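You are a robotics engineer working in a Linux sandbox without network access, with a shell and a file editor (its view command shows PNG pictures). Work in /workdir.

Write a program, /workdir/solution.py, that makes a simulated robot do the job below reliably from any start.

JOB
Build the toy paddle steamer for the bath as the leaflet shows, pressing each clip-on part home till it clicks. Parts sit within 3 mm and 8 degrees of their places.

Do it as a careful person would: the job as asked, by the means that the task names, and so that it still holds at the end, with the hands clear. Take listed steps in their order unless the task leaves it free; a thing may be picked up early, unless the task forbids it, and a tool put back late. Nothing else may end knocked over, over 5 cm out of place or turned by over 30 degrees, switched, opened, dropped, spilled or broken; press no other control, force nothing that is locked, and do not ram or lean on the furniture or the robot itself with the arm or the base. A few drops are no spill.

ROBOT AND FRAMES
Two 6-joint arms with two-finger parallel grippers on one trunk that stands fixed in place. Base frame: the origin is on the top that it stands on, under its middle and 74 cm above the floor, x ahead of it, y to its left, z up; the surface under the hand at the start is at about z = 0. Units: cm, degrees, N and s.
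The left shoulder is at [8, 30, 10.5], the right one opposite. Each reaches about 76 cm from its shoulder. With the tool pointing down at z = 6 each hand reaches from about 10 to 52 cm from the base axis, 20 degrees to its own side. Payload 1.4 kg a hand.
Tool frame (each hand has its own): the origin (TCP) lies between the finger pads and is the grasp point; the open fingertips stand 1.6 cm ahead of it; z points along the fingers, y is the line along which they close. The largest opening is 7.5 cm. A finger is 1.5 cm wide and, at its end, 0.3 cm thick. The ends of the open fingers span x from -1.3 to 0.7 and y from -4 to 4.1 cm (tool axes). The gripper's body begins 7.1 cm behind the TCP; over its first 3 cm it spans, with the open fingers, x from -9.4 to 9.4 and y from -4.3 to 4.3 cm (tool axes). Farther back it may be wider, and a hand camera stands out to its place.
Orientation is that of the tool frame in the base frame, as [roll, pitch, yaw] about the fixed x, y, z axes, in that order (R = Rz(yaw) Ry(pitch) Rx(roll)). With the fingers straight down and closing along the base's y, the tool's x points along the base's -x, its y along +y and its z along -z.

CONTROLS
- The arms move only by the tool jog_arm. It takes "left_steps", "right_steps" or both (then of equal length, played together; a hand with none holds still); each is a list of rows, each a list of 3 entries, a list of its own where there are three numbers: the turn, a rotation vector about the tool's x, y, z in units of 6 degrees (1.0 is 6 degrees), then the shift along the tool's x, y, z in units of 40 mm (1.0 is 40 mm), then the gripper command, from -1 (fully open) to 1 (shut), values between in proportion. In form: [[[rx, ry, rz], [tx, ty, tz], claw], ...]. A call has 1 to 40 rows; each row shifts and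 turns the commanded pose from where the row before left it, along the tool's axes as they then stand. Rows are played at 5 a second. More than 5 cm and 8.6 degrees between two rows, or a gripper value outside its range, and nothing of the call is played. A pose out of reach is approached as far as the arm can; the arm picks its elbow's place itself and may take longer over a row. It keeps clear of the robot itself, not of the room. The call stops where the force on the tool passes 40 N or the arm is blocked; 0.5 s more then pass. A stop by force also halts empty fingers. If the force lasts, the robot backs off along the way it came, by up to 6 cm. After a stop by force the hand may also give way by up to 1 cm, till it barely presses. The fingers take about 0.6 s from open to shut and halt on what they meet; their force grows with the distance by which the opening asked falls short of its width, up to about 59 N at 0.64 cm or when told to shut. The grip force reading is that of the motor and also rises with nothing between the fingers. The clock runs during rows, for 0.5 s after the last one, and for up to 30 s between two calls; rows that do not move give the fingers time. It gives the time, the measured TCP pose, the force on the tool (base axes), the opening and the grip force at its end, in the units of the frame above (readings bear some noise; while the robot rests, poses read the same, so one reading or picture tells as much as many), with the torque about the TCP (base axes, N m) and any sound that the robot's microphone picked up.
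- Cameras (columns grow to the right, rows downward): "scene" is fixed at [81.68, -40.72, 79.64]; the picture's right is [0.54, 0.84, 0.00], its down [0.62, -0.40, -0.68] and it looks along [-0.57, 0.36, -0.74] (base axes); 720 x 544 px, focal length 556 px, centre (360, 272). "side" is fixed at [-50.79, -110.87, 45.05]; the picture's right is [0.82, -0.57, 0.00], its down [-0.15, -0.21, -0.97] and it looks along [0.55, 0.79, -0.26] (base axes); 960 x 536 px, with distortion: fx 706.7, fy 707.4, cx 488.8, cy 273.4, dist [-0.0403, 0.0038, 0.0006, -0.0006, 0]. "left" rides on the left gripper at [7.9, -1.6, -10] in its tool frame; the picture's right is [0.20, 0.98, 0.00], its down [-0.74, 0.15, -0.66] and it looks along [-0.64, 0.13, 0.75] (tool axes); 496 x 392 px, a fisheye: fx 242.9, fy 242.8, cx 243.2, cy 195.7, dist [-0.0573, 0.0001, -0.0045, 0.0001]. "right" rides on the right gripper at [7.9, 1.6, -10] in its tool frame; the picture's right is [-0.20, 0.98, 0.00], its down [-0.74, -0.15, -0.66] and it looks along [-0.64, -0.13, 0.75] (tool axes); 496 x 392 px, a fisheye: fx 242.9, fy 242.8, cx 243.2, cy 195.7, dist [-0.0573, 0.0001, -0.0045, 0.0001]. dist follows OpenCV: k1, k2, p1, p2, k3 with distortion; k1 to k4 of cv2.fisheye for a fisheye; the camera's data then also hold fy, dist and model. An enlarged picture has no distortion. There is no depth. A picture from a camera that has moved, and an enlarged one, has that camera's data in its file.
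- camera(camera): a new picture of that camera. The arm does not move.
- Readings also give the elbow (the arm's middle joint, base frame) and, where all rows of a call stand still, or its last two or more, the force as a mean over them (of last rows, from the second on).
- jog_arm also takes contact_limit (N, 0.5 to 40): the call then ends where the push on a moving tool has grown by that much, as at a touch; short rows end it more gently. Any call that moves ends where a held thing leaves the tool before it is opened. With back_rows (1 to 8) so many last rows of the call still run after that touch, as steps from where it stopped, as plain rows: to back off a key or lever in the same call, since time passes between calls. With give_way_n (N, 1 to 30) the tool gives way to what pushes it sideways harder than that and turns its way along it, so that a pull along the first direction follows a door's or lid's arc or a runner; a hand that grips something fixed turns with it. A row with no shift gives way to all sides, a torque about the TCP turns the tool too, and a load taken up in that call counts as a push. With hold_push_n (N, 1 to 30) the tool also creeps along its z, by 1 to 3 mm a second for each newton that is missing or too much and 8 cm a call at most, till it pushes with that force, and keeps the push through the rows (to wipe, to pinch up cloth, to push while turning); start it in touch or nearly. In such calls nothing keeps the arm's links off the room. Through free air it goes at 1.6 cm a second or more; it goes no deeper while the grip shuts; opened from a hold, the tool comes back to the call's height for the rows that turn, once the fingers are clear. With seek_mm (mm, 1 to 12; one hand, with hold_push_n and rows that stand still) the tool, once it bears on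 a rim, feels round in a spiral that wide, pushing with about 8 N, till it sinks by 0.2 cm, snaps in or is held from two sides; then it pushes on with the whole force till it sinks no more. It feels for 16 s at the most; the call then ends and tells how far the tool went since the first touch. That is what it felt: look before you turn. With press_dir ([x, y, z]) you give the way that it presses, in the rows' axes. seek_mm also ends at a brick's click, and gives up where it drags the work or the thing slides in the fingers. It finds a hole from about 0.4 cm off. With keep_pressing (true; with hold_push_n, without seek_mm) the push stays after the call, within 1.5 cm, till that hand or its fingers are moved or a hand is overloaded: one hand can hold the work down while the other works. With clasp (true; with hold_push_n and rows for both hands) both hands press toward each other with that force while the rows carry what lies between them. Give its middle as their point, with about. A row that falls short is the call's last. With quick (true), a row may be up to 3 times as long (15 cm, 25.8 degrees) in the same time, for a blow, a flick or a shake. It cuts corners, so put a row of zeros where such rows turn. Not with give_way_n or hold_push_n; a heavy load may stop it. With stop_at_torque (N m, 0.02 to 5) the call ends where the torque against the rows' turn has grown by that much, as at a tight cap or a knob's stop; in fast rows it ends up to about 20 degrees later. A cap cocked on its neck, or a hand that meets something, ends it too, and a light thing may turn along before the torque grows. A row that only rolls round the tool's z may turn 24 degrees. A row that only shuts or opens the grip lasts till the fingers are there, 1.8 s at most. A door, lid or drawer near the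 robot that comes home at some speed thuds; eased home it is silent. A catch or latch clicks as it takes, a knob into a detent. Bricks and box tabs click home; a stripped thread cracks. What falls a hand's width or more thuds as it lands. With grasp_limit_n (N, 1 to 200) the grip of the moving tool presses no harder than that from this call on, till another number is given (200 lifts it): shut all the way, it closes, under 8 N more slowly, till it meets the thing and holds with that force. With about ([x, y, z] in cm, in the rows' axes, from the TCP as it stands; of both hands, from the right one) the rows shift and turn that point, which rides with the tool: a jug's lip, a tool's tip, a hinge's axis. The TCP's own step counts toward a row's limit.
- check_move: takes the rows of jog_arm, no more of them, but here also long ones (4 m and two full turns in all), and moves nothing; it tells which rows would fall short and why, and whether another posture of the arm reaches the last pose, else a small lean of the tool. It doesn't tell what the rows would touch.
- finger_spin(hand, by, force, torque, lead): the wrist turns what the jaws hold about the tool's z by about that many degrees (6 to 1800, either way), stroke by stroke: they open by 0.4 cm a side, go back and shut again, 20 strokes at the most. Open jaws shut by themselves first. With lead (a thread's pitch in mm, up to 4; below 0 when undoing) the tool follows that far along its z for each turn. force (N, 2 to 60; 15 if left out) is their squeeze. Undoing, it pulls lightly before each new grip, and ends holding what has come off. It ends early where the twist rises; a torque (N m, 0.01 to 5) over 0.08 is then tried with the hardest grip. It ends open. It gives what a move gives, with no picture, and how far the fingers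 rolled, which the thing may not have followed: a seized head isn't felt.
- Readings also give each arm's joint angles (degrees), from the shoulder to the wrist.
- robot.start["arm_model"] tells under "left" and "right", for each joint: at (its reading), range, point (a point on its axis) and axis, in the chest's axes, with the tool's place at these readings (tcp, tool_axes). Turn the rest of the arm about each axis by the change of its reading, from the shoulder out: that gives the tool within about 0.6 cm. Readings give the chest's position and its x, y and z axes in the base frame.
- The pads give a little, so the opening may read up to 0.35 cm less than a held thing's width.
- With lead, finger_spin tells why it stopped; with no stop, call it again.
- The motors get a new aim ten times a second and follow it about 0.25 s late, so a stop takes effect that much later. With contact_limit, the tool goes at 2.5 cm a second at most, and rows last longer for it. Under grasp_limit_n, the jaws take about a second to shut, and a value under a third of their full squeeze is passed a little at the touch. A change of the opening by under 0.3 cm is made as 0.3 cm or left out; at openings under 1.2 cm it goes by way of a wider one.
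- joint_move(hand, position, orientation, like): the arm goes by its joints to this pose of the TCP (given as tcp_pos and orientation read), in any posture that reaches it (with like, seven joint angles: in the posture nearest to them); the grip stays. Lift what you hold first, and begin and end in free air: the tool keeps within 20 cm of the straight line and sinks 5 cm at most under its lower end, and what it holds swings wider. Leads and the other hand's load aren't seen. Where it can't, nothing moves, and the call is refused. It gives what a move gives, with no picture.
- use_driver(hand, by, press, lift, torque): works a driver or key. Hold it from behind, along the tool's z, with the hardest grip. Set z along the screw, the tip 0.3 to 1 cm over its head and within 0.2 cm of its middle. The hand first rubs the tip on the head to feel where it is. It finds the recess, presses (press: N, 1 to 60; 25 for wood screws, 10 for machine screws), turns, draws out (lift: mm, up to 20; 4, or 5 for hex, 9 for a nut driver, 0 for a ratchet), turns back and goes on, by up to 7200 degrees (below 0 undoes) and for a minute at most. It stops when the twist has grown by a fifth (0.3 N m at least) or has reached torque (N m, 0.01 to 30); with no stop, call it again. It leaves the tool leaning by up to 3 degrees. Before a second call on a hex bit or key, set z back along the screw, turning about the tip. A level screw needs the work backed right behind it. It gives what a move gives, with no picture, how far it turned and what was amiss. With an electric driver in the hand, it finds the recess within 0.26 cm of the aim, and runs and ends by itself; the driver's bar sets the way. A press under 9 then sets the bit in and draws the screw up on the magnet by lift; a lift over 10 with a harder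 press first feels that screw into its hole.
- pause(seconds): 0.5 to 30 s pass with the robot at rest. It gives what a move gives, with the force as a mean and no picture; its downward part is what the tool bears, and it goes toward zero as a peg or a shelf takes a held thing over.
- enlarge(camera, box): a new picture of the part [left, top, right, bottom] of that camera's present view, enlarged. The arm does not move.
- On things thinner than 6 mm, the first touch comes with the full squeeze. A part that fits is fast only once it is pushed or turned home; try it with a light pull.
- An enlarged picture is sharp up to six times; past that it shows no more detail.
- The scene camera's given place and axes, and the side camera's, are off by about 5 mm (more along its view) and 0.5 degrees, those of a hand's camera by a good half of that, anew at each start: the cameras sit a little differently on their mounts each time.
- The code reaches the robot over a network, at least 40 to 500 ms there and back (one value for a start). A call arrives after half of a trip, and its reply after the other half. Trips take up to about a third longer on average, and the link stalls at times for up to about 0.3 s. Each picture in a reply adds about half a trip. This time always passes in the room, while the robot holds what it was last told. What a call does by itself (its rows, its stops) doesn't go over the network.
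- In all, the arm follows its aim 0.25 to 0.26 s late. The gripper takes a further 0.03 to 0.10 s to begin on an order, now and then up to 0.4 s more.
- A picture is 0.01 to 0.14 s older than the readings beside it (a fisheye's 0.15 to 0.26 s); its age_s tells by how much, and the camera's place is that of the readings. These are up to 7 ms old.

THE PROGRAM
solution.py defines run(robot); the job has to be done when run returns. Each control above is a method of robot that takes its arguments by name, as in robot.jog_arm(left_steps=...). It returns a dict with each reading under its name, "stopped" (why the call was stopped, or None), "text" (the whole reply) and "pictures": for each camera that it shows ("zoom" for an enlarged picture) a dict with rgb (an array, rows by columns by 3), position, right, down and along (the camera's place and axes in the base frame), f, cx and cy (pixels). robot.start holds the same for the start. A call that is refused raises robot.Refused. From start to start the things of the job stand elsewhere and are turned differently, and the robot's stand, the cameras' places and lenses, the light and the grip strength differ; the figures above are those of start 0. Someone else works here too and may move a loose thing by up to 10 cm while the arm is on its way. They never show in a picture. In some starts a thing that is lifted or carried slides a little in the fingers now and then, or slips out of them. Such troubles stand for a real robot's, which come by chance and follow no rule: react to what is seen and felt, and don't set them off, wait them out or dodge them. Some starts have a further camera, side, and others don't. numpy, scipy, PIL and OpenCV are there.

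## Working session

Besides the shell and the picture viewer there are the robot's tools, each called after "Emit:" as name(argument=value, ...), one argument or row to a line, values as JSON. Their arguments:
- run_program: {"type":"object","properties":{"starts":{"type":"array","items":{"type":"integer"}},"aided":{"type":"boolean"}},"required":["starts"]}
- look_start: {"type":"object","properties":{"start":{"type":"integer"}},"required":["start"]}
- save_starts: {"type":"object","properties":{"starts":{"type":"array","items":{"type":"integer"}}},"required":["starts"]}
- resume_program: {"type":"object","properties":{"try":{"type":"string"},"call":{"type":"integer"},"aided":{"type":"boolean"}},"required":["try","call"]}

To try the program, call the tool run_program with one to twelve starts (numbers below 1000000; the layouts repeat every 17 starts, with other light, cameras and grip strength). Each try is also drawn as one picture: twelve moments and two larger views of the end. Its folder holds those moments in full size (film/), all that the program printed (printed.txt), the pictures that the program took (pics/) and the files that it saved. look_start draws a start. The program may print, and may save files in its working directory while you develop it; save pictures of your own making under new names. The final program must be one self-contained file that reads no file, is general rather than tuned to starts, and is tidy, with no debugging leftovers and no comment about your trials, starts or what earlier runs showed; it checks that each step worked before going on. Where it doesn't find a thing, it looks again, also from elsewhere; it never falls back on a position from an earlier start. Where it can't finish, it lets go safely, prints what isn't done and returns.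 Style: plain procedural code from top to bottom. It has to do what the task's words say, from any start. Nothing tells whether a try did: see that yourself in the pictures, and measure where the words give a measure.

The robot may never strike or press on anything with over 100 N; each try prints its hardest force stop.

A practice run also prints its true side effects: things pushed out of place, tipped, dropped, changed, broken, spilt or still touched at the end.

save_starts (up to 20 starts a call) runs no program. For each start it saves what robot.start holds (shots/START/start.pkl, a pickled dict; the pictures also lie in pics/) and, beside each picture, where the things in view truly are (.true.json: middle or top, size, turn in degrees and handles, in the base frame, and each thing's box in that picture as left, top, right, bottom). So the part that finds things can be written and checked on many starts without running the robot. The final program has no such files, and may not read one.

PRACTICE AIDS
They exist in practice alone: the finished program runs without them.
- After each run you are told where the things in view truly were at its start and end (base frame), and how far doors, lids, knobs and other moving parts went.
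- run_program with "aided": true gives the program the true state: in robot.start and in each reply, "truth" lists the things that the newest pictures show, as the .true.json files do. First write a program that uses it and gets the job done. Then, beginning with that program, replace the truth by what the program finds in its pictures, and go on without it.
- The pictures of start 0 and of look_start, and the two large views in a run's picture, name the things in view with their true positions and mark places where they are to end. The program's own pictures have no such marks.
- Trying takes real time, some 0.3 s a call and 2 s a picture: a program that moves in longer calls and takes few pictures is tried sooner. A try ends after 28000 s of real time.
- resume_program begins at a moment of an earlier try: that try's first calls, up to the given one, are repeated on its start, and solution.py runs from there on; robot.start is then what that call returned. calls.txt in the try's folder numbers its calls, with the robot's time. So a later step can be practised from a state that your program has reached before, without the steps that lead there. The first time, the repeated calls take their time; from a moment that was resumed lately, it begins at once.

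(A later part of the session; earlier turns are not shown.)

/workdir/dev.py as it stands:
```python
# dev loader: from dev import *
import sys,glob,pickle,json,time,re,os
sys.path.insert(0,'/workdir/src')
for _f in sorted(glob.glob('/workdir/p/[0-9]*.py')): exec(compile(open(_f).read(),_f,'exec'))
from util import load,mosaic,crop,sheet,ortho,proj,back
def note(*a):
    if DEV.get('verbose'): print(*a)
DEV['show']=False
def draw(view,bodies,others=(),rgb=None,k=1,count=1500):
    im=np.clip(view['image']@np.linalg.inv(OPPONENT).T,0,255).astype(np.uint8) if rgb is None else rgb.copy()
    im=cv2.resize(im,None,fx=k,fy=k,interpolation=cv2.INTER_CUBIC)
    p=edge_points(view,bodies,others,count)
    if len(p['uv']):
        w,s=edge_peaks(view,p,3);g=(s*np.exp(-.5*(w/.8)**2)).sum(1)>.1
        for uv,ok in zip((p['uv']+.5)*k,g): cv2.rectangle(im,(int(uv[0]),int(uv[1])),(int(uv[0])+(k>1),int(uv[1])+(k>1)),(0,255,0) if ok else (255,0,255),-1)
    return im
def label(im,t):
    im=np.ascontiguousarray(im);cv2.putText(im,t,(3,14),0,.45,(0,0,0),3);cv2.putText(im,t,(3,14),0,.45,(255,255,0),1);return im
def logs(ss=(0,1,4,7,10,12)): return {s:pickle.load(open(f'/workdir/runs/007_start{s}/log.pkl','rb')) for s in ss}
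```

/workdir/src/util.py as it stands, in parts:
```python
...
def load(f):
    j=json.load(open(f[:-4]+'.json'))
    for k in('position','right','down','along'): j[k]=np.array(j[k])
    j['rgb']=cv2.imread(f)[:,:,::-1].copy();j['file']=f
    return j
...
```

```bash
cd /workdir; awk 'NR>470' runs/016_start9/log.txt | grep -E "STEP|cmd " | sed -E 's/lag \[.*//' | cut -c12-170 | awk '{ if ($0 ~ /STEP/) n=0; n++; if (n<22) print }'
```

```text
8 STEP {'kind': 'deck', 'onto': 'hull', 'seat': (0, 0, 3.96), 'entry': 1.84}
9    cmd 1.99  0 read [ 0.08 -0.01  2.08] seen [ 0.05 -0.1  -0.04] [0.05 0.04 2.15] 0.74 F [2.1 1.2 0.8] 
0    cmd 1.79  0 read [-0.02 -0.02  1.78] seen [ 0.06  0.4  -0.02] [0.09 0.02 1.69] 0.74 F [2.8 1.3 0.5] 
0    cmd 1.59  0 read [0.06 0.1  1.6 ] seen [ 0.26  0.1  -0.11] [0.09 0.04 1.56] 0.75 F [4.  2.8 0.3] 
0    cmd 1.39  0 read [0.14 0.1  1.51] seen [0.41 0.19 0.02] [0.22 0.13 1.43] 0.73 F [2.4 1.9 1.1] 
0    cmd 1.19  0 read [0.12 0.13 1.29] seen [ 0.63  0.33 -0.18] [0.19 0.11 1.2 ] 0.74 F [2.6 2.7 0.6] 
0    cmd 0.99  0 read [0.09 0.14 1.13] seen [ 0.57 -0.04 -0.07] [0.08 0.16 1.14] 0.72 F [3.1 0.5 0.8] 
0    cmd 0.79  0 read [0.03 0.15 0.88] seen [ 0.58  0.21 -0.27] [0.06 0.1  0.84] 0.71 F [3.6 2.4 0.7] 
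0    cmd 0.59  0 read [0.01 0.19 0.66] seen [ 0.57 -0.19 -0.04] [-0.    0.16  0.71] 0.72 F [3.4 1.5 0.6] 
0    cmd 0.39  0 read [0.03 0.15 0.5 ] seen [ 0.63 -0.06 -0.13] [0.02 0.12 0.56] 0.71 F [2.9 1.8 0.7] 
0    cmd 0.19  0 read [0.01 0.23 0.38] seen [ 0.68 -0.32 -0.07] [-0.    0.14  0.47] 0.72 F [1.  0.1 1.8] 
1    cmd -0.01  0 read [0.05 0.18 0.22] seen [ 0.51 -0.68  0.09] [-0.02  0.23  0.43] 0.70 F [1.8 1.1 0.4] 
1    cmd -0.21  0 read [0.04 0.19 0.03] seen [ 0.61 -0.53  0.03] [-0.01  0.2   0.19] 0.69 F [-1.9 -1.  -0.1] 
1    cmd -0.41  0 read [ 0.02  0.22 -0.03] seen [ 0.65 -0.63  0.12] [0.01 0.25 0.14] 0.70 F [5.2 2.8 9.5] 
1    cmd 0.14  4 read [0.04 0.14 0.04] seen [ 0.46 -0.75  0.06] [-0.01  0.19  0.24] 0.70 F [-4.3 -2.4 -2.1] 
1    cmd 0.24  4 read [0.11 0.15 0.14] seen [ 0.29 -0.95  0.23] [0.04 0.26 0.39] 0.69 F [-4.8 -2.8 -2.8] 
1    cmd 0.39  3 read [0.08 0.19 0.33] seen [ 0.54 -0.78 -0.17] [0.03 0.08 0.51] 0.69 F [-4.3 -2.6 -3.1] 
1    cmd 0.51  3 read [0.14 0.11 0.48] seen [ 0.38 -0.43  0.05] [0.11 0.18 0.58] 0.68 F [-3.6 -1.6 -1.9] 
1    cmd 0.58  4 read [0.06 0.07 0.41] seen [ 0.41 -0.56  0.07] [-0.03  0.18  0.57] 0.71 F [3.2 2.4 0.8] 
1    cmd 0.57  7 read [ 0.05 -0.02  0.37] seen [ 0.34 -0.4   0.12] [-0.    0.17  0.56] 0.69 F [-2.9 -1.2 -0.9] 
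1    cmd 0.56  5 read [0.01 0.07 0.4 ] seen [ 0.42 -0.19  0.06] [0.04 0.12 0.52] 0.73 F [-4.8 -1.8 -2.4] 
4 STEP {'kind': 'mast', 'onto': 'deck', 'seat': (9.5, 0, 4.36), 'entry': 1.19}
6 STEP {'kind': 'lantern', 'onto': 'deck', 'seat': (-10.9, 0, 4.36), 'entry': 1.19}
0    cmd 1.34  0 read [ 0.05 -0.07  1.45] seen [-0.26 -0.19 -0.01] [ 0.04 -0.06  1.45] 0.77 F [ 4.5 -0.9  0.2] 
0    cmd 1.14  0 read [ 0.14 -0.06  1.33] seen [-0.33 -0.27 -0.06] [ 0.07 -0.08  1.36] 0.76 F [ 2.6 -0.8  1.9] 
1    cmd 0.94  0 read [ 0.02 -0.04  0.98] seen [-0.22 -0.07 -0.01] [-0.03 -0.06  0.98] 0.74 F [ 4.5 -0.3  1.4] 
1    cmd 0.74  0 read [ 0.03 -0.08  0.76] seen [-0.25 -0.21  0.12] [-0.   -0.07  0.78] 0.76 F [ 4.4 -0.6  0.9] 
1    cmd 0.54  0 read [ 0.03 -0.07  0.61] seen [-0.24 -0.18 -0.08] [ 0.01 -0.08  0.63] 0.75 F [4.5 0.  0. ] 
1    cmd 0.34  0 read [ 0.06 -0.03  0.47] seen [-0.23 -0.2   0.05] [-0.   -0.06  0.53] 0.76 F [ 3.7 -0.1  1.7] 
1    cmd 0.14  0 read [ 0.   -0.06  0.25] seen [-0.22 -0.15 -0.02] [-0.01 -0.06  0.27] 0.76 F [ 4.  -0.2  0.7] 
1    cmd -0.06  0 read [ 0.05 -0.02  0.18] seen [-0.19 -0.15  0.11] [-0.02 -0.06  0.2 ] 0.74 F [5.2 0.  4.3] 
1    cmd -0.26  0 read [ 0.01 -0.07  0.12] seen [-0.24 -0.06  0.12] [-0.02 -0.05  0.2 ] 0.73 F [2.4 0.1 5.7] 
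1    cmd 0.20  4 read [0.13 0.08 0.1 ] seen [-0.07 -0.2   0.36] [-0.01 -0.04  0.22] 0.76 F [-2.  -0.3  1.8] 
1    cmd 0.22  8 read [ 0.16  0.2  -0.03] seen [ 0.26 -0.32  0.22] [-0.01 -0.03  0.2 ] 0.74 F [-2.2  0.2  3.5] 
1    cmd 0.20 10 read [ 0.19  0.28 -0.07] seen [ 0.73 -0.62 -0.1 ] [ 0.01 -0.    0.18] 0.74 F [-5.1 -0.1  5.4] 
1    cmd 0.18 12 read [ 0.21  0.38 -0.16] seen [ 0.82 -0.56 -0.08] [0.01 0.   0.16] 0.76 F [-4.8 -0.5  9.6] 
2    cmd 0.16 16 read [ 0.19  0.41 -0.23] seen [ 0.94 -0.37 -0.13] [0.01 0.02 0.13] 0.75 F [-3.7  0.8 11.9] 
2    cmd 0.13 18 read [ 0.14  0.45 -0.33] seen [ 1.03 -0.46 -0.11] [0.02 0.03 0.1 ] 0.74 F [-3.3  0.8 15.4] 
2    cmd 0.10 22 read [ 0.16  0.66 -0.47] seen [ 1.25 -0.41  0.01] [0.03 0.19 0.04] 0.74 F [-2.1  0.2 20.2] 
2    cmd 0.04 26 read [-0.    0.86 -0.68] seen [ 1.53 -0.65  0.15] [0.04 0.3  0.03] 0.74 F [ 0.5 -0.3 22.7] 
2    cmd 0.03 29 read [-0.02  0.93 -0.76] seen [ 1.72 -0.78  0.09] [0.04 0.3  0.02] 0.74 F [ 1.9 -1.6 26. ] 
2    cmd 0.02 32 read [-0.03  1.07 -1.14] seen [ 2.19 -1.17 -0.05] [0.07 0.35 0.02] 0.73 F [-2.2 -2.1 25. ] 
2    cmd 0.02 31 read [ 0.01  1.11 -1.03] seen [ 2.33 -1.4  -0.06] [0.09 0.35 0.01] 0.74 F [ 0.8 -3.8 25.2] 
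4 STEP {'kind': 'barrel', 'onto': 'deck', 'seat': (6.98, 0, 4.36), 'entry': 0.5}
8    cmd 0.65  0 read [ 0.08 -0.13  0.87] seen [-0.42 -0.44 -0.  ] [ 0.13 -0.13  0.89] 0.74 F [ 5.8 -4.5  2.1] 
9    cmd 0.45  0 read [ 0.06 -0.05  0.52] seen [-0.07 -0.23 -0.09] [ 0.06 -0.09  0.48] 0.70 F [ 7.2 -6.1  1. ] 
9    cmd 0.25  0 read [-0.01 -0.01  0.35] seen [ 0.03 -0.16 -0.18] [0.  0.  0.3] 0.71 F [ 7.5 -6.3  1.8] 
9    cmd 0.05  0 read [-0.01  0.01  0.12] seen [ 0.05 -0.16 -0.07] [0.   0.05 0.1 ] 0.72 F [ 7.5 -6.   2.3] 
9    cmd -0.15  0 read [-0.02  0.02  0.03] seen [-0.03 -0.31 -0.05] [-0.    0.06  0.03] 0.72 F [ 6.9 -5.   2.2] 
9    cmd -0.35  0 read [-0.02  0.03 -0.  ] seen [-0.17 -0.33  0.14] [0.01 0.05 0.04] 0.70 F [ 5.4 -3.8  3.4] 
9    cmd -0.55  0 read [-0.01  0.04 -0.03] seen [-0.3  -0.42  0.14] [0.   0.05 0.04] 0.74 F [ 6.1 -3.2  6.6] 
9    cmd 0.04  4 read [-0.02  0.31 -0.01] seen [ 0.61 -0.07  0.6 ] [0.02 0.22 0.12] 0.72 F [-4.6  3.7  0.3] 
9    cmd 0.12  7 read [ 0.02  0.43 -0.11] seen [ 0.73 -0.4   0.67] [0.01 0.22 0.06] 0.72 F [ 5.6 -4.7  6.7] 
9    cmd 0.06 11 read [ 0.1   0.6  -0.26] seen [ 0.96 -0.46  0.82] [0.01 0.23 0.06] 0.74 F [-4.6  3.8  4. ] 
0    cmd 0.06 11 read [ 0.05  0.55 -0.28] seen [ 1.05 -0.42  0.81] [0.   0.2  0.05] 0.72 F [-4.9  4.2  4.3] 
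0    cmd 0.05 11 read [ 0.11  0.62 -0.26] seen [ 1.02 -0.4   0.78] [-0.    0.21  0.06] 0.73 F [ 1.9 -3.   7.9] 
0    cmd 0.06 14 read [-0.09  0.67 -0.43] seen [0.78 0.08 1.01] [0.04 0.33 0.08] 0.68 F [-4.7  3.1  8.8] 
0    cmd 0.08 15 read [-0.05  0.75 -0.43] seen [ 0.88 -0.59  0.8 ] [-0.01  0.22  0.05] 0.73 F [ 3.2 -4.4 12.9] 
0    cmd 0.05 19 read [-0.1   0.81 -0.55] seen [ 1.01 -0.42  0.74] [-0.01  0.23  0.06] 0.75 F [ 2.8 -2.  17.1] 
0    cmd 0.06 23 read [-0.22  0.93 -0.83] seen [0.78 0.39 1.49] [0.08 0.42 0.09] 0.66 F [ 1.3 -2.3 17.4] 
0    cmd 0.09 24 read [-0.13  0.97 -0.79] seen [ 1.32 -0.25  0.77] [-0.02  0.23  0.05] 0.76 F [-1.2  0.3 16.7] 
0    cmd 0.05 23 read [-0.22  0.98 -0.87] seen [ 1.4  -0.14  0.81] [-0.02  0.24  0.06] 0.76 F [ 1.8 -1.5 18.6] 
0    cmd 0.06 25 read [-0.2   1.04 -0.89] seen [ 1.27 -0.33  0.78] [-0.02  0.24  0.05] 0.78 F [ 0.2 -0.1 17.5] 
1    cmd 0.05 24 read [-0.13  1.   -0.78] seen [ 1.3  -0.35  0.8 ] [-0.02  0.25  0.05] 0.76 F [-0.8 -0.1 16.9] 
4 STEP {'kind': 'knob', 'onto': 'deck', 'seat': (-6.9, 0, 4.6), 'entry': 1.2}
5 STEP {'kind': 'cabin', 'onto': 'deck', 'seat': (0.4, 0, 4.36), 'entry': 1.16}
7    cmd 1.31  0 read [0.04 0.03 1.23] seen [ 0.04 -0.18  0.1 ] [ 0.01 -0.01  1.22] 0.62 F [2.5 1.7 1.4] 
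7    cmd 1.11  0 read [0.02 0.   0.99] seen [ 0.01 -0.02 -0.01] [ 0.   -0.04  0.99] 0.63 F [2.8 2.2 1. ] 
7    cmd 0.91  0 read [ 0.04 -0.04  0.75] seen [ 0.04 -0.16 -0.01] [-0.03 -0.05  0.73] 0.66 F [2.8 1.7 0.4] 
7    cmd 0.71  0 read [ 0.08 -0.01  0.61] seen [ 0.22 -0.23 -0.14] [ 0.01 -0.05  0.6 ] 0.63 F [2.9 2.1 0.9] 
7    cmd 0.51  0 read [0.1  0.01 0.43] seen [ 0.02 -0.09 -0.06] [ 0.03 -0.03  0.4 ] 0.64 F [1.9 1.4 1.1] 
7    cmd 0.31  0 read [0.1 0.  0.2] seen [ 0.09 -0.04  0.18] [ 0.01 -0.03  0.18] 0.63 F [0.7 2.  2. ] 
7    cmd 0.11  0 read [ 0.05 -0.03  0.05] seen [ 0.43 -0.15  0.38] [-0.03 -0.02  0.14] 0.62 F [3.  1.8 5.3] 
8    cmd 0.14  4 read [0.07 0.03 0.01] seen [ 0.34 -0.36  0.14] [ 0.   -0.    0.11] 0.64 F [-3.7 -3.7  1.8] 
8    cmd 0.11  8 read [ 0.04  0.04 -0.04] seen [ 0.27 -0.13  0.13] [ 0.01 -0.    0.1 ] 0.63 F [1.2 1.  9.1] 
8    cmd 0.10 12 read [ 0.    0.04 -0.14] seen [ 0.39 -0.29  0.21] [0.  0.  0.1] 0.63 F [ 2.   2.  15.2] 
8    cmd 0.10 16 read [ 0.    0.01 -0.18] seen [ 0.37 -0.29  0.15] [0.01 0.   0.1 ] 0.63 F [ 1.6  0.2 16.9] 
8    cmd 0.10 20 read [-0.04  0.05 -0.24] seen [ 0.39 -0.41  0.16] [0.01 0.01 0.09] 0.64 F [ 0.2  1.4 19.8] 
8    cmd 0.09 24 read [-0.11  0.04 -0.35] seen [ 0.27 -0.32  0.15] [-0.01 -0.01 -0.01] 0.63 F [ 1.3  1.3 21.1] 
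8    cmd -0.01 28 read [-0.24 -0.13 -0.54] seen [-0.59 -0.46  1.16] [-0.12 -0.02 -0.16] 0.59 F [ 0.9  1.3 23.9] 
8    cmd -0.16 31 read [-0.29 -0.12 -0.83] seen [-0.78 -0.36  1.32] [-0.13 -0.01 -0.22] 0.59 F [-1.8 -1.5 25.1] 
8    cmd -0.20 32 read [-0.31 -0.08 -0.89] seen [-1.   -0.49  1.04] [-0.09 -0.02 -0.24] 0.58 F [ 1.1  0.  26.6] 
8    cmd -0.20 34 read [-0.31 -0.12 -0.92] seen [-0.68 -0.35  1.3 ] [-0.12 -0.01 -0.22] 0.60 F [ 3.3  2.5 29.3] 
```

View /workdir/v/leaf.jpg

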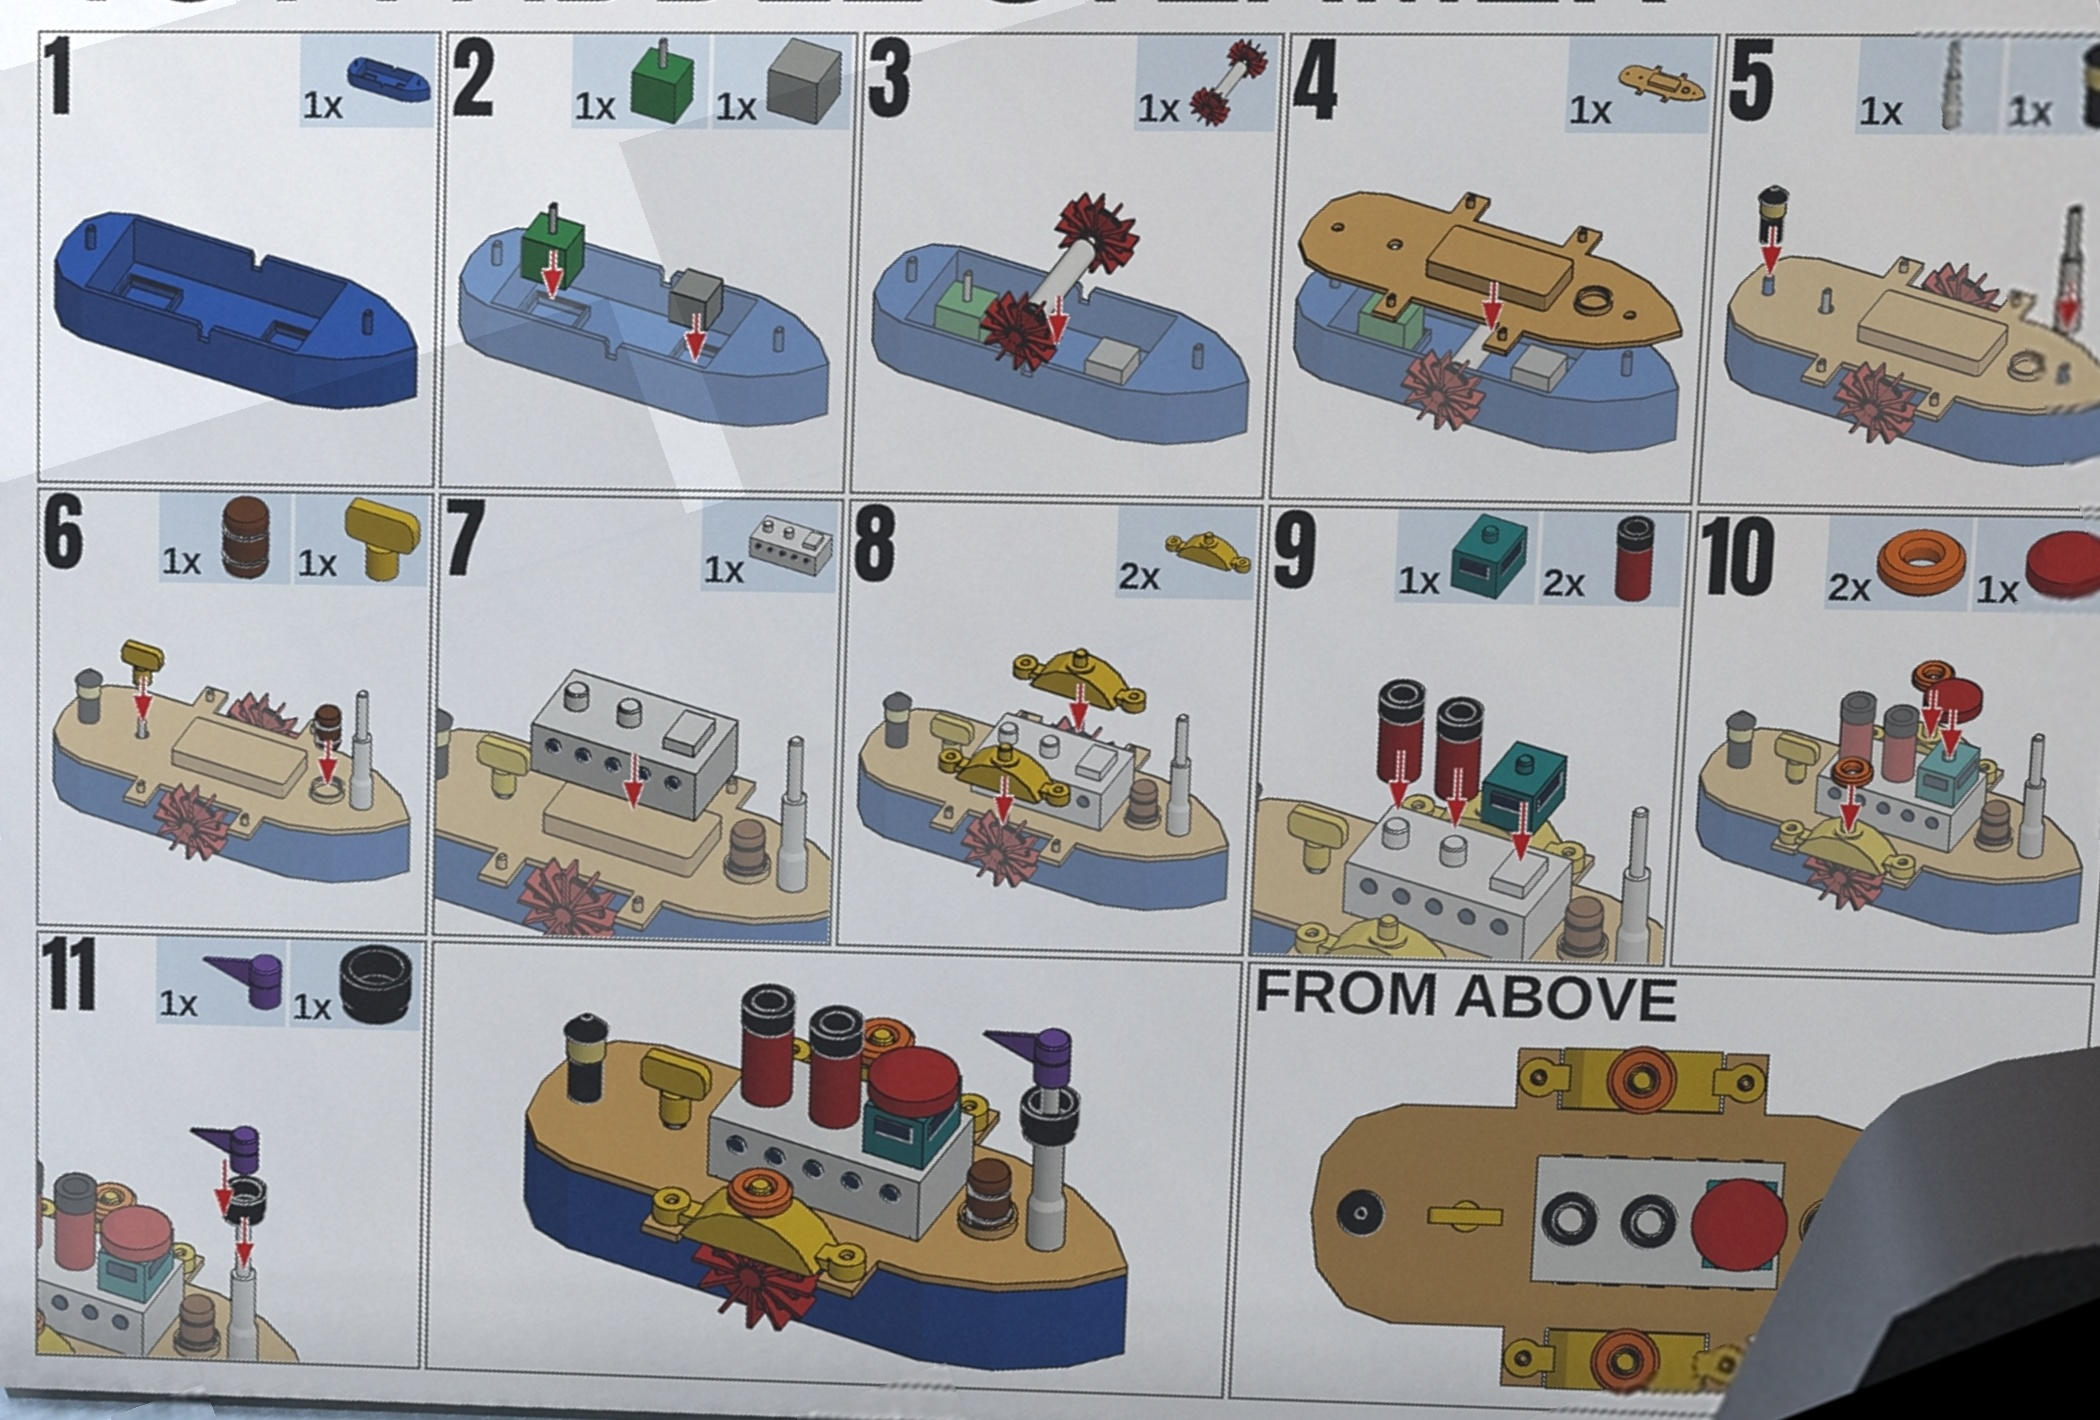

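```bash
cd /workdir; cat runs/016_start9/printed.txt | head; ls runs/016_start9/film runs/016_start9/pics | head -30; python - <<'E'
import pickle
w=pickle.load(open('runs/016_start9/world.pkl','rb'))
r=w['arms']['right']['reply']
print(list(r)); print(r['text'])
E
```

```text
runs/016_start9/film:
00_0s.png
01_36s.png
02_58s.png
03_97s.png
04_140s.png
05_198s.png
06_246s.png
07_337s.png
08_474s.png
09_623s.png
10_692s.png
11_781s.png

runs/016_start9/pics:
000_left.json
000_left.png
000_right.json
000_right.png
000_scene.json
000_scene.png
000_side.json
000_side.png
005_zoom.json
005_zoom.png
006_zoom.json
006_zoom.png
007_zoom.json
007_zoom.png
009_zoom.json
['stopped', 'text', 'time_s', 'left_tcp_pos', 'left_orientation', 'left_wrist_force', 'left_wrist_torque', 'left_finger_gap', 'left_gripper_force', 'left_joint angles', 'left_elbow', 'right_tcp_pos', 'right_orientation', 'right_wrist_force', 'right_wrist_torque', 'right_finger_gap', 'right_gripper_force', 'right_joint angles', 'right_elbow', "right joints allow a turn about the tool's z of", 'chest position', 'chest axes', 'pictures']
time_s: 780.2
left_tcp_pos: [9.58, 49.62, 14.22]
left_orientation: [179.7, 20.0, -100.3]
left_wrist_force: [-1.2, 0.7, 0.4]
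left_wrist_torque: [0.03, -0.05, 0.0]
left_finger_gap: 2.38
left_gripper_force: 0.1
left_joint angles: [-79.5, -24.8, 0.0, 119.8, 65.0, 90.4, 0.2]
left_elbow: [4.3, 21.11, 34.49]
right_tcp_pos: [42.93, -8.98, 11.94]
right_orientation: [-177.5, 12.2, -87.3]
right_wrist_force: [-5.2, -2.8, -2.4]
right_wrist_torque: [0.01, -0.07, -0.07]
right_finger_gap: 5.63
right_gripper_force: 0.0
right_joint angles: [31.0, 32.6, 0.0, 62.7, 76.6, 80.5, -60.7]
right_elbow: [19.91, -21.61, 32.71]
right joints allow a turn about the tool's z of: [190.0, -50.0]
chest position: [-0.0, 0.01, 10.52]
chest axes: [[1.0, 0.0, 0.0], [0.0, 1.0, 0.0], [0.0, 0.0, 1.0]]
```

```bash
cd /workdir; grep -nE -A5 "SEATED" runs/016_start9/log.txt | grep -E "SEATED|refit |locate" | grep -v " pic " | cut -c1-200;  sed -n 540,568p runs/016_start9/log.txt | sed -E 's/lag \[.*//' | cut -c12-170; grep -nE -A5 "SEATED" runs/016_start4/log.txt | grep -E "SEATED|refit " | grep -v " pic "; grep "cmd " runs/016_start4/log.txt | sed -E 's/lag \[.*//' | cut -c12-170 | head -24
```

```text
294: 165.6 c  19 SEATED? motor [ 0.34 -0.16  0.39] [ 0.07 -0.01  0.03] sight [ 0.08 -0.76 -0.65]
295- 169.7 c  19 locate left reach 0.18 support 0.81 n 532 [-0.02  0.07 -0.05] [ 0.04 -0.03 -0.06] chi 2.9
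297- 169.7 c  19 refit motor support 0.80 n 506 [0.44 0.1  0.27] [ 0.2  -0.1   0.17]
377: 245.6 c  22 SEATED? ballast [ 0.27 -0.73  0.99] [0.12 0.12 0.53] sight [ 0.09 -0.91 -0.4 ]
378- 249.3 c  23 locate left reach 0.16 support 0.82 n 599 [ 0.12  0.06 -0.04] [ 0.08 -0.02 -0.11] chi 10.5
380- 249.3 c  23 refit ballast support 0.66 n 423 [ 0.12 -1.87  1.31] [ 0.22 -0.42  0.07]
472: 345.9 c  27 SEATED? shaft [ 0.25 -0.5   0.68] [0.02 0.01 0.22] sight [ 0.92  0.1  -0.39]
473- 350.0 c  27 locate left reach 0.18 support 0.76 n 466 [-0.24 -0.25 -0.03] [ 0.1  -0.25  0.03] chi 31.4
475- 350.0 c  28 refit shaft support 0.49 n 367 [-4.28 -0.43 -0.09] [ 0.   -0.05  0.06]
568: 455.4 c  34 SEATED? deck [0.12 0.07 0.33] [0.04 0.32 0.17] sight [-0.12 -0.5  -0.86]
569- 459.3 c  34 locate right reach 0.13 support 0.68 n 248 [ 0.13 -0.09 -0.01] [0.07 0.01 0.01] chi 5.7
571- 459.3 c  34 refit deck support 0.83 n 570 [0.17 0.11 0.2 ] [0.14 0.32 0.05]
690: 593.9 c  44 SEATED? lantern [-3.81  0.7   0.42] [-0.01  0.05  0.07] sight [-0.17 -0.93 -0.34]
691- 597.6 c  44 locate left reach 0.16 support 0.74 n 294 [-0.06  0.02 -0.15] [ 0.08  0.02 -0.04] chi 6.5
693- 597.6 c  44 refit lantern support 0.77 n 472 [-1.36 -0.14  0.  ] [0.19 0.09 0.1 ]
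782: 704.0 c  53 SEATED? barrel [-1.43 -0.28  0.81] [0.03 0.01 0.08] sight [ 0.09 -0.93 -0.36]
783- 707.9 c  54 locate left reach 0.17 support 0.71 n 316 [ 0.04 -0.09 -0.16] [ 0.05  0.04 -0.02] chi 4.1
785- 707.9 c  54 refit barrel support 0.79 n 659 [-0.79 -0.16 -0.  ] [0.06 0.1  0.12]
851: 776.1 c  59 SEATED? cabin [ 0.24 -0.27  0.1 ] [ 0.    0.   -0.04] sight [ 0.13  0.71 -0.69]
852- 780.2 c  59 locate right reach 0.17 support 0.67 n 280 [ 0.03 -0.15 -0.1 ] [ 0.14  0.05 -0.01] chi 9.3
854- 780.2 c  59 refit cabin support 0.82 n 646 [ 0.4  -0.45  0.05] [0.12 0.05 0.  ]
1    cmd 0.58  4 read [0.06 0.07 0.41] seen [ 0.41 -0.56  0.07] [-0.03  0.18  0.57] 0.71 F [3.2 2.4 0.8] 
1    cmd 0.57  7 read [ 0.05 -0.02  0.37] seen [ 0.34 -0.4   0.12] [-0.    0.17  0.56] 0.69 F [-2.9 -1.2 -0.9] 
1    cmd 0.56  5 read [0.01 0.07 0.4 ] seen [ 0.42 -0.19  0.06] [0.04 0.12 0.52] 0.73 F [-4.8 -1.8 -2.4] 
2    cmd 0.52  4 read [-0.    0.12  0.4 ] seen [ 0.37 -0.31  0.09] [-0.    0.14  0.49] 0.69 F [ 0.8 -0.1 -1.2] 
2    cmd 0.49  5 read [0.03 0.08 0.21] seen [ 0.29 -0.31  0.23] [0.02 0.21 0.3 ] 0.69 F [5.5 3.2 0. ] 
2    cmd 0.30  6 read [0.01 0.04 0.05] seen [ 0.26 -0.14  0.43] [0.08 0.28 0.13] 0.69 F [2.8 1.4 1.1] 
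2    cmd 0.13  7 read [ 0.03 -0.02 -0.05] seen [0.29 0.38 0.24] [ 0.19  0.21 -0.06] 0.66 F [0.4 1.8 1. ] 
2    cmd -0.06  7 read [-0.01  0.03 -0.13] seen [ 0.41 -0.25  0.09] [-0.    0.18  0.07] 0.69 F [2.  1.3 6.2] 
2    cmd 0.07 11 read [-0.06 -0.04 -0.16] seen [ 0.24 -0.35  0.18] [-0.03  0.23  0.13] 0.68 F [-4.1 -1.6  3.4] 
2    cmd 0.13  9 read [-0.03 -0.04 -0.13] seen [ 0.3  -0.2   0.16] [-0.01  0.21  0.09] 0.68 F [1.7 2.5 5.1] 
2    cmd 0.09 11 read [-0.02 -0.09 -0.15] seen [ 0.37 -0.32  0.16] [-0.04  0.2   0.11] 0.67 F [ 4.5  3.6 10.2] 
2    cmd 0.11 15 read [-0.15 -0.09 -0.22] seen [ 0.28 -0.29  0.07] [-0.04  0.19  0.11] 0.69 F [-2.4 -1.7  6. ] 
3    cmd 0.11 12 read [-0.12  0.02 -0.18] seen [0.37 0.32 0.04] [ 0.07  0.16 -0.04] 0.66 F [-3.1 -2.1  3.2] 
3    cmd -0.04  9 read [-0.07  0.01 -0.15] seen [ 0.28 -0.15  0.28] [-0.01  0.23  0.08] 0.69 F [2.4 1.3 5.9] 
3    cmd 0.08 12 read [-0.08 -0.06 -0.2 ] seen [0.33 0.09 0.19] [0.01 0.2  0.03] 0.65 F [-3.3 -1.5  3.6] 
3    cmd 0.03 10 read [-0.04 -0.05 -0.17] seen [0.3  0.06 0.19] [0.   0.22 0.03] 0.67 F [4.  3.4 9.3] 
3    cmd 0.03 14 read [-0.13 -0.05 -0.23] seen [ 0.31 -0.14  0.24] [-0.03  0.23  0.06] 0.67 F [-2.6 -1.5  6. ] 
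3    cmd 0.06 12 read [-0.15 -0.02 -0.18] seen [0.32 0.13 0.37] [ 0.03  0.27 -0.  ] 0.68 F [-3.1 -2.1  4.2] 
3    cmd -0.00 10 read [-0.05 -0.07 -0.18] seen [ 0.33 -0.15  0.21] [-0.05  0.21  0.06] 0.67 F [ 4.6  3.5 10.5] 
3    cmd 0.06 14 read [-0.14 -0.09 -0.22] seen [ 0.17 -0.04  0.33] [-0.    0.27  0.04] 0.67 F [ 4.8  4.  11.4] 
3    cmd 0.04 17 read [-0.2  -0.1  -0.28] seen [ 0.26 -0.24  0.13] [-0.05  0.21  0.07] 0.67 F [ 4.7  2.9 14.8] 
4    cmd 0.07 21 read [-0.21 -0.16 -0.33] seen [0.2  0.03 0.21] [-0.02  0.21  0.02] 0.68 F [ 1.6  2.7 13.6] 
4    cmd 0.02 20 read [-0.2  -0.16 -0.33] seen [0.16 0.01 0.35] [0.   0.25 0.05] 0.68 F [-3.2 -1.   9.5] 
4 locate right reach 0.19 support 0.67 n 226 [ 0.09  0.11 -0.09] [-0.02 -0.03 -0.07] chi 3.3
4    pic 116 locate
4 refit deck support 0.83 n 526 [-0.22  0.38  0.09] [0.   0.08 0.04]
4    pic 117 refit_deck
4    same 0.77
4 SEATED? deck [0.12 0.07 0.33] [0.04 0.32 0.17] sight [-0.12 -0.5  -0.86]
296: 162.5 c  20 SEATED? motor [ 1.76  0.38 -0.14] [ 0.06 -0.07  0.11] sight [ 0.13 -0.7  -0.7 ]
299- 166.0 c  20 refit motor support 0.77 n 535 [0.43 0.1  0.15] [ 0.33 -0.22  0.14]
8    cmd 0.87  0 read [-0.    0.01  0.71] seen [-0.06  0.09 -0.14] [-0.01 -0.01  0.65] 0.76 F [ 6.1 -4.9  1.3] 
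8    cmd 0.67  0 read [0.04 0.02 0.57] seen [-0.15 -0.07 -0.18] [ 0.05 -0.05  0.56] 0.76 F [ 6.2 -4.2  1.2] 
8    cmd 0.47  0 read [0.03 0.01 0.36] seen [-0.11 -0.11 -0.15] [ 0.04 -0.04  0.34] 0.76 F [ 5.6 -4.2  1.3] 
8    cmd 0.27  0 read [-0.02 -0.01  0.25] seen [-0.15 -0.16 -0.15] [ 0.03 -0.04  0.25] 0.75 F [ 5.2 -3.   3.5] 
8    cmd 0.07  0 read [-0.01  0.02  0.21] seen [-0.28 -0.27 -0.15] [ 0.03 -0.04  0.24] 0.75 F [ 4.6 -3.8  5.2] 
9    cmd 0.24  4 read [0.03 0.01 0.15] seen [-0.24 -0.4   0.05] [ 0.06 -0.06  0.24] 0.74 F [-3.5  2.9  1.2] 
9    cmd 0.24  8 read [0.01 0.03 0.1 ] seen [-0.13 -0.37  0.08] [ 0.06 -0.06  0.24] 0.74 F [-5.2  4.3  2.4] 
9    cmd 0.24  9 read [0.01 0.05 0.1 ] seen [-0.04 -0.36  0.08] [ 0.06 -0.06  0.24] 0.74 F [ 2.6 -2.4  8.8] 
9    cmd 0.24 13 read [-0.    0.03  0.04] seen [-0.08 -0.38  0.05] [ 0.06 -0.07  0.24] 0.75 F [ 3.1 -2.2 11.9] 
9    cmd 0.24 17 read [-0.04  0.06 -0.05] seen [-0.17 -0.45  0.17] [ 0.06 -0.08  0.23] 0.74 F [-3.5  3.6 12.3] 
9    cmd 0.23 19 read [-0.06  0.07 -0.09] seen [-0.07 -0.37  0.15] [ 0.06 -0.08  0.24] 0.74 F [-3.2  3.5 13.2] 
9    cmd 0.24 20 read [-0.06  0.08 -0.09] seen [-0.17 -0.51  0.18] [ 0.06 -0.09  0.23] 0.75 F [ 2.8 -0.4 17.8] 
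9    cmd 0.23 24 read [-0.12  0.12 -0.15] seen [-0.07 -0.37  0.24] [ 0.06 -0.09  0.24] 0.74 F [ 0.4  0.1 20.2] 
9    cmd 0.24 27 read [-0.21  0.19 -0.28] seen [-0.06 -0.41  0.27] [ 0.06 -0.09  0.23] 0.75 F [ 1.4 -0.6 21. ] 
9    cmd 0.23 28 read [-0.15  0.13 -0.24] seen [ 0.12 -0.18  0.32] [ 0.05 -0.1   0.24] 0.74 F [-1.8  1.8 21.8] 
9    cmd 0.24 29 read [-0.25  0.24 -0.33] seen [ 0.2  -0.17  0.39] [ 0.06 -0.09  0.24] 0.74 F [-0.1  0.3 22.8] 
9    cmd 0.24 30 read [-0.26  0.24 -0.34] seen [ 0.11 -0.23  0.42] [ 0.06 -0.09  0.23] 0.74 F [ 0.2  0.1 22.8] 
9    cmd 0.23 30 read [-0.25  0.24 -0.34] seen [ 0.13 -0.24  0.41] [ 0.07 -0.09  0.23] 0.75 F [-0.4 -0.2 22.5] 
9    cmd 0.23 29 read [-0.25  0.24 -0.34] seen [ 0.15 -0.26  0.41] [ 0.07 -0.09  0.23] 0.74 F [-0.2  1.3 21.9] 
9    cmd 0.23 29 read [-0.25  0.24 -0.34] seen [ 0.06 -0.27  0.43] [ 0.07 -0.09  0.23] 0.74 F [ 0.   0.2 21.9] 
9    cmd 0.23 29 read [-0.25  0.24 -0.34] seen [ 0.14 -0.25  0.43] [ 0.07 -0.09  0.23] 0.74 F [-1.4  1.2 22.1] 
9    cmd 0.23 29 read [-0.25  0.24 -0.34] seen [ 0.19 -0.28  0.42] [ 0.07 -0.09  0.23] 0.74 F [-0.7  1.6 21.5] 
9    cmd 0.23 28 read [-0.25  0.24 -0.34] seen [ 0.05 -0.29  0.43] [ 0.07 -0.09  0.23] 0.74 F [-0.2  1.  22. ] 
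9    cmd 0.23 29 read [-0.24  0.24 -0.34] seen [ 0.14 -0.28  0.4 ] [ 0.07 -0.09  0.23] 0.74 F [ 0.   0.9 22.2] 
```

View /workdir/runs/016_start9/film.png

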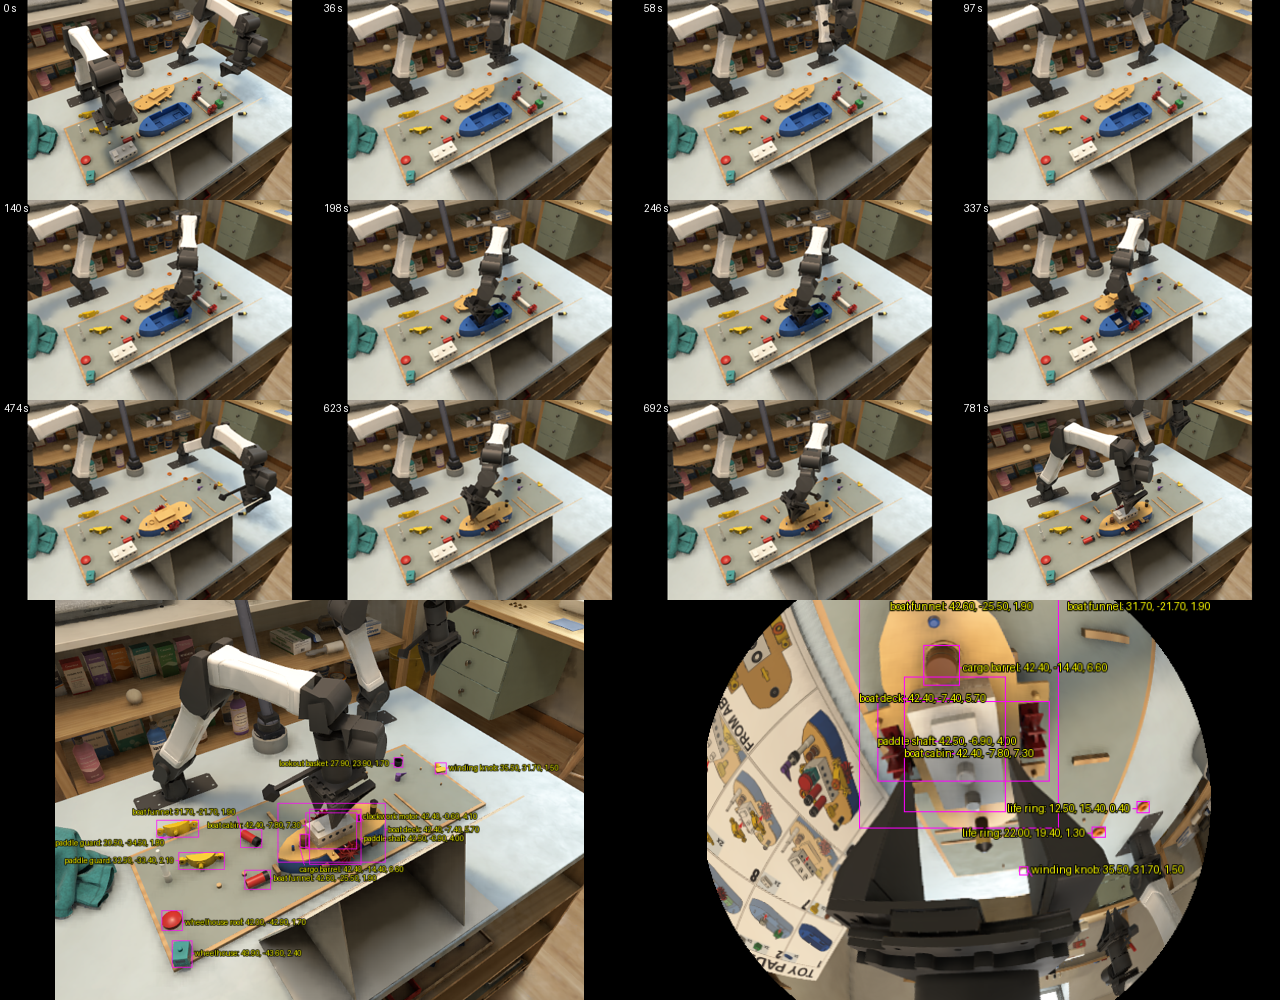

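```bash
cd /workdir
cat > t14.py <<'E'
from dev import *
rows=[]
for s in (4,9):
    w=pickle.load(open(f'runs/016_start{s}/world.pkl','rb'))
    for kind,hand,force,aim,q,lag,qt,F,sup,seen in pickle.load(open(f'runs/016_start{s}/flex.pkl','rb')):
        if force>10 and kind!='deck':
            arm=w['arms'][hand]
            rows.append((kind,aim-lag-q,q-qt))
import collections
for k in dict.fromkeys(r[0] for r in rows):
    D=np.array([r[1] for r in rows if r[0]==k]);X=np.array([r[2] for r in rows if r[0]==k])
    print(k,len(D),'defl',D[-5:].mean(0),'flex',X[-5:].mean(0),'first',X[:2].mean(0),D[:2].mean(0))
for r in sorted(glob.glob('runs/01[2356]*/world.pkl')):
    w=pickle.load(open(r,'rb'))
    print(r,[(p['kind'],p['T'][:3,3].round(0).tolist(),int(np.degrees(np.arccos(p['T'][2,2])))) if p['T'] is not None else p['kind'] for p in w['parts'] if p['kind'] in('mast','flag','knob')])
E
python t14.py
```

```text
motor 46 defl [-0.01  1.77  1.08  4.84  2.09  0.26] flex [0.2  0.37 0.76 0.37 0.3  0.08] first [ 0.02  0.3  -0.01  0.23  0.06  0.17] [0.07 1.19 0.01 2.03 0.29 0.03]
ballast 18 defl [0.16 2.6  0.81 8.99 2.81 0.49] flex [ 0.08  1.26 -0.76  1.65  0.46  0.07] first [-0.11  0.84 -1.02  0.77  0.2  -0.02] [ 0.11  1.48 -0.12  3.67  0.65  0.23]
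shaft 25 defl [ 0.06  1.75  1.3   8.33 -5.32  0.38] flex [-0.19  0.41  0.65  0.64 -0.46  0.09] first [ 0.07  0.22  0.06  0.06 -0.31  0.11] [ 0.09  0.7   0.49  3.29 -2.41  0.11]
lantern 28 defl [ 0.19  1.71  1.18  2.79 13.44  0.52] flex [0.52 0.96 0.54 0.42 0.93 0.28] first [ 0.3   0.16  0.26 -0.19  0.62 -0.18] [0.07 0.81 0.57 1.62 5.73 0.47]
barrel 31 defl [ 0.2   2.27  1.04 12.29  5.02  0.09] flex [ 0.25 -0.31  2.04  0.48  0.16  0.9 ] first [ 0.25 -0.29  1.09 -0.22  0.04  0.38] [-0.    1.47 -0.56  5.56  1.48  0.07]
cabin 8 defl [-0.02  1.66  0.29  1.83 -0.62 -0.  ] flex [-0.32  0.6   0.28 -0.11  0.68  0.7 ] first [ 0.07  0.42 -0.07 -0.05 -0.11  0.27] [ 0.03  1.   -0.17  1.41 -0.37 -0.02]
runs/012_start1/world.pkl [('mast', [52.0, 20.0, 1.0], 81), ('knob', [40.0, 26.0, 2.0], 103), ('flag', [33.0, 20.0, 1.0], 1)]
runs/012_start4/world.pkl [('mast', [53.0, 29.0, 1.0], 75), ('knob', [39.0, 25.0, 2.0], 100), ('flag', [34.0, 10.0, 2.0], 89)]/workdir/t14.py:15: RuntimeWarning: invalid value encountered in arccos
  print(r,[(p['kind'],p['T'][:3,3].round(0).tolist(),int(np.degrees(np.arccos(p['T'][2,2])))) if p['T'] is not None else p['kind'] for p in w['parts'] if p['kind'] in('mast','flag','knob')])
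Traceback (most recent call last):
  File "/workdir/t14.py", line 15, in <module>
    print(r,[(p['kind'],p['T'][:3,3].round(0).tolist(),int(np.degrees(np.arccos(p['T'][2,2])))) if p['T'] is not None else p['kind'] for p in w['parts'] if p['kind'] in('mast','flag','knob')])
                                                       ~~~^^^^^^^^^^^^^^^^^^^^^^^^^^^^^^^^^^^^
ValueError: cannot convert float NaN to integer
```

```bash
cd /workdir; cat > t14.py <<'E'
from dev import *
for r in sorted(glob.glob('runs/01[2356]*/world.pkl')):
    w=pickle.load(open(r,'rb'))
    print(r,[(p['kind'],p['T'][:3,3].round(0).tolist(),int(np.degrees(np.arccos(np.clip(p['T'][2,2],-1,1))))) if p['T'] is not None else p['kind'] for p in w['parts'] if p['kind'] in('mast','flag','knob')])
E
python t14.py; cat x/e3.py; cat lint.py
```

```text
runs/012_start1/world.pkl [('mast', [52.0, 20.0, 1.0], 81), ('knob', [40.0, 26.0, 2.0], 103), ('flag', [33.0, 20.0, 1.0], 1)]
runs/012_start4/world.pkl [('mast', [53.0, 29.0, 1.0], 75), ('knob', [39.0, 25.0, 2.0], 100), ('flag', [34.0, 10.0, 2.0], 89)]
runs/013_start4/world.pkl [('mast', [43.0, -17.0, 5.0], 0), ('knob', [38.0, 25.0, 2.0], 100), ('flag', [34.0, 10.0, 2.0], 89)]
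runs/016_start4/world.pkl [('mast', [22.0, -17.0, 2.0], 93), ('knob', [38.0, 25.0, 2.0], 102), ('flag', [34.0, 10.0, 2.0], 89)]
runs/016_start9/world.pkl [('mast', [23.0, 30.0, 1.0], 92), ('knob', [35.0, 32.0, 2.0], 102), ('flag', [34.0, 20.0, 1.0], 0)]
def run(robot):
    world = DEV["world"] = dict(arms={"left": dict(reply=robot.start)})
    ok = set_up(robot, world)
    note("done", ok, [p["kind"] for p in missing(world)])
    print("missing", [p["kind"] for p in missing(world)])
    for a in world["arms"].values(): a["robot"] = None
    world["robot"] = None
    pickle.dump(world, open("world.pkl", "wb"))
# undefined global names / unused top-level names in solution.py
import ast,builtins,symtable,re
s=open('/workdir/solution.py').read();top=symtable.symtable(s,'s','exec')
G={x.get_name() for x in top.get_symbols() if x.is_assigned() or x.is_imported() or x.is_namespace()}|set(dir(builtins))
def walk(t):
    for x in t.get_symbols():
        if x.is_global() and x.is_referenced() and x.get_name() not in G: print('UNDEFINED',x.get_name(),'in',t.get_name())
    for c in t.get_children(): walk(c)
walk(top)
u=[n for n in G-set(dir(builtins)) if len(re.findall(r'\b'+n+r'\b',s))<2 and n!='run'];u and print('unused',u)
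```

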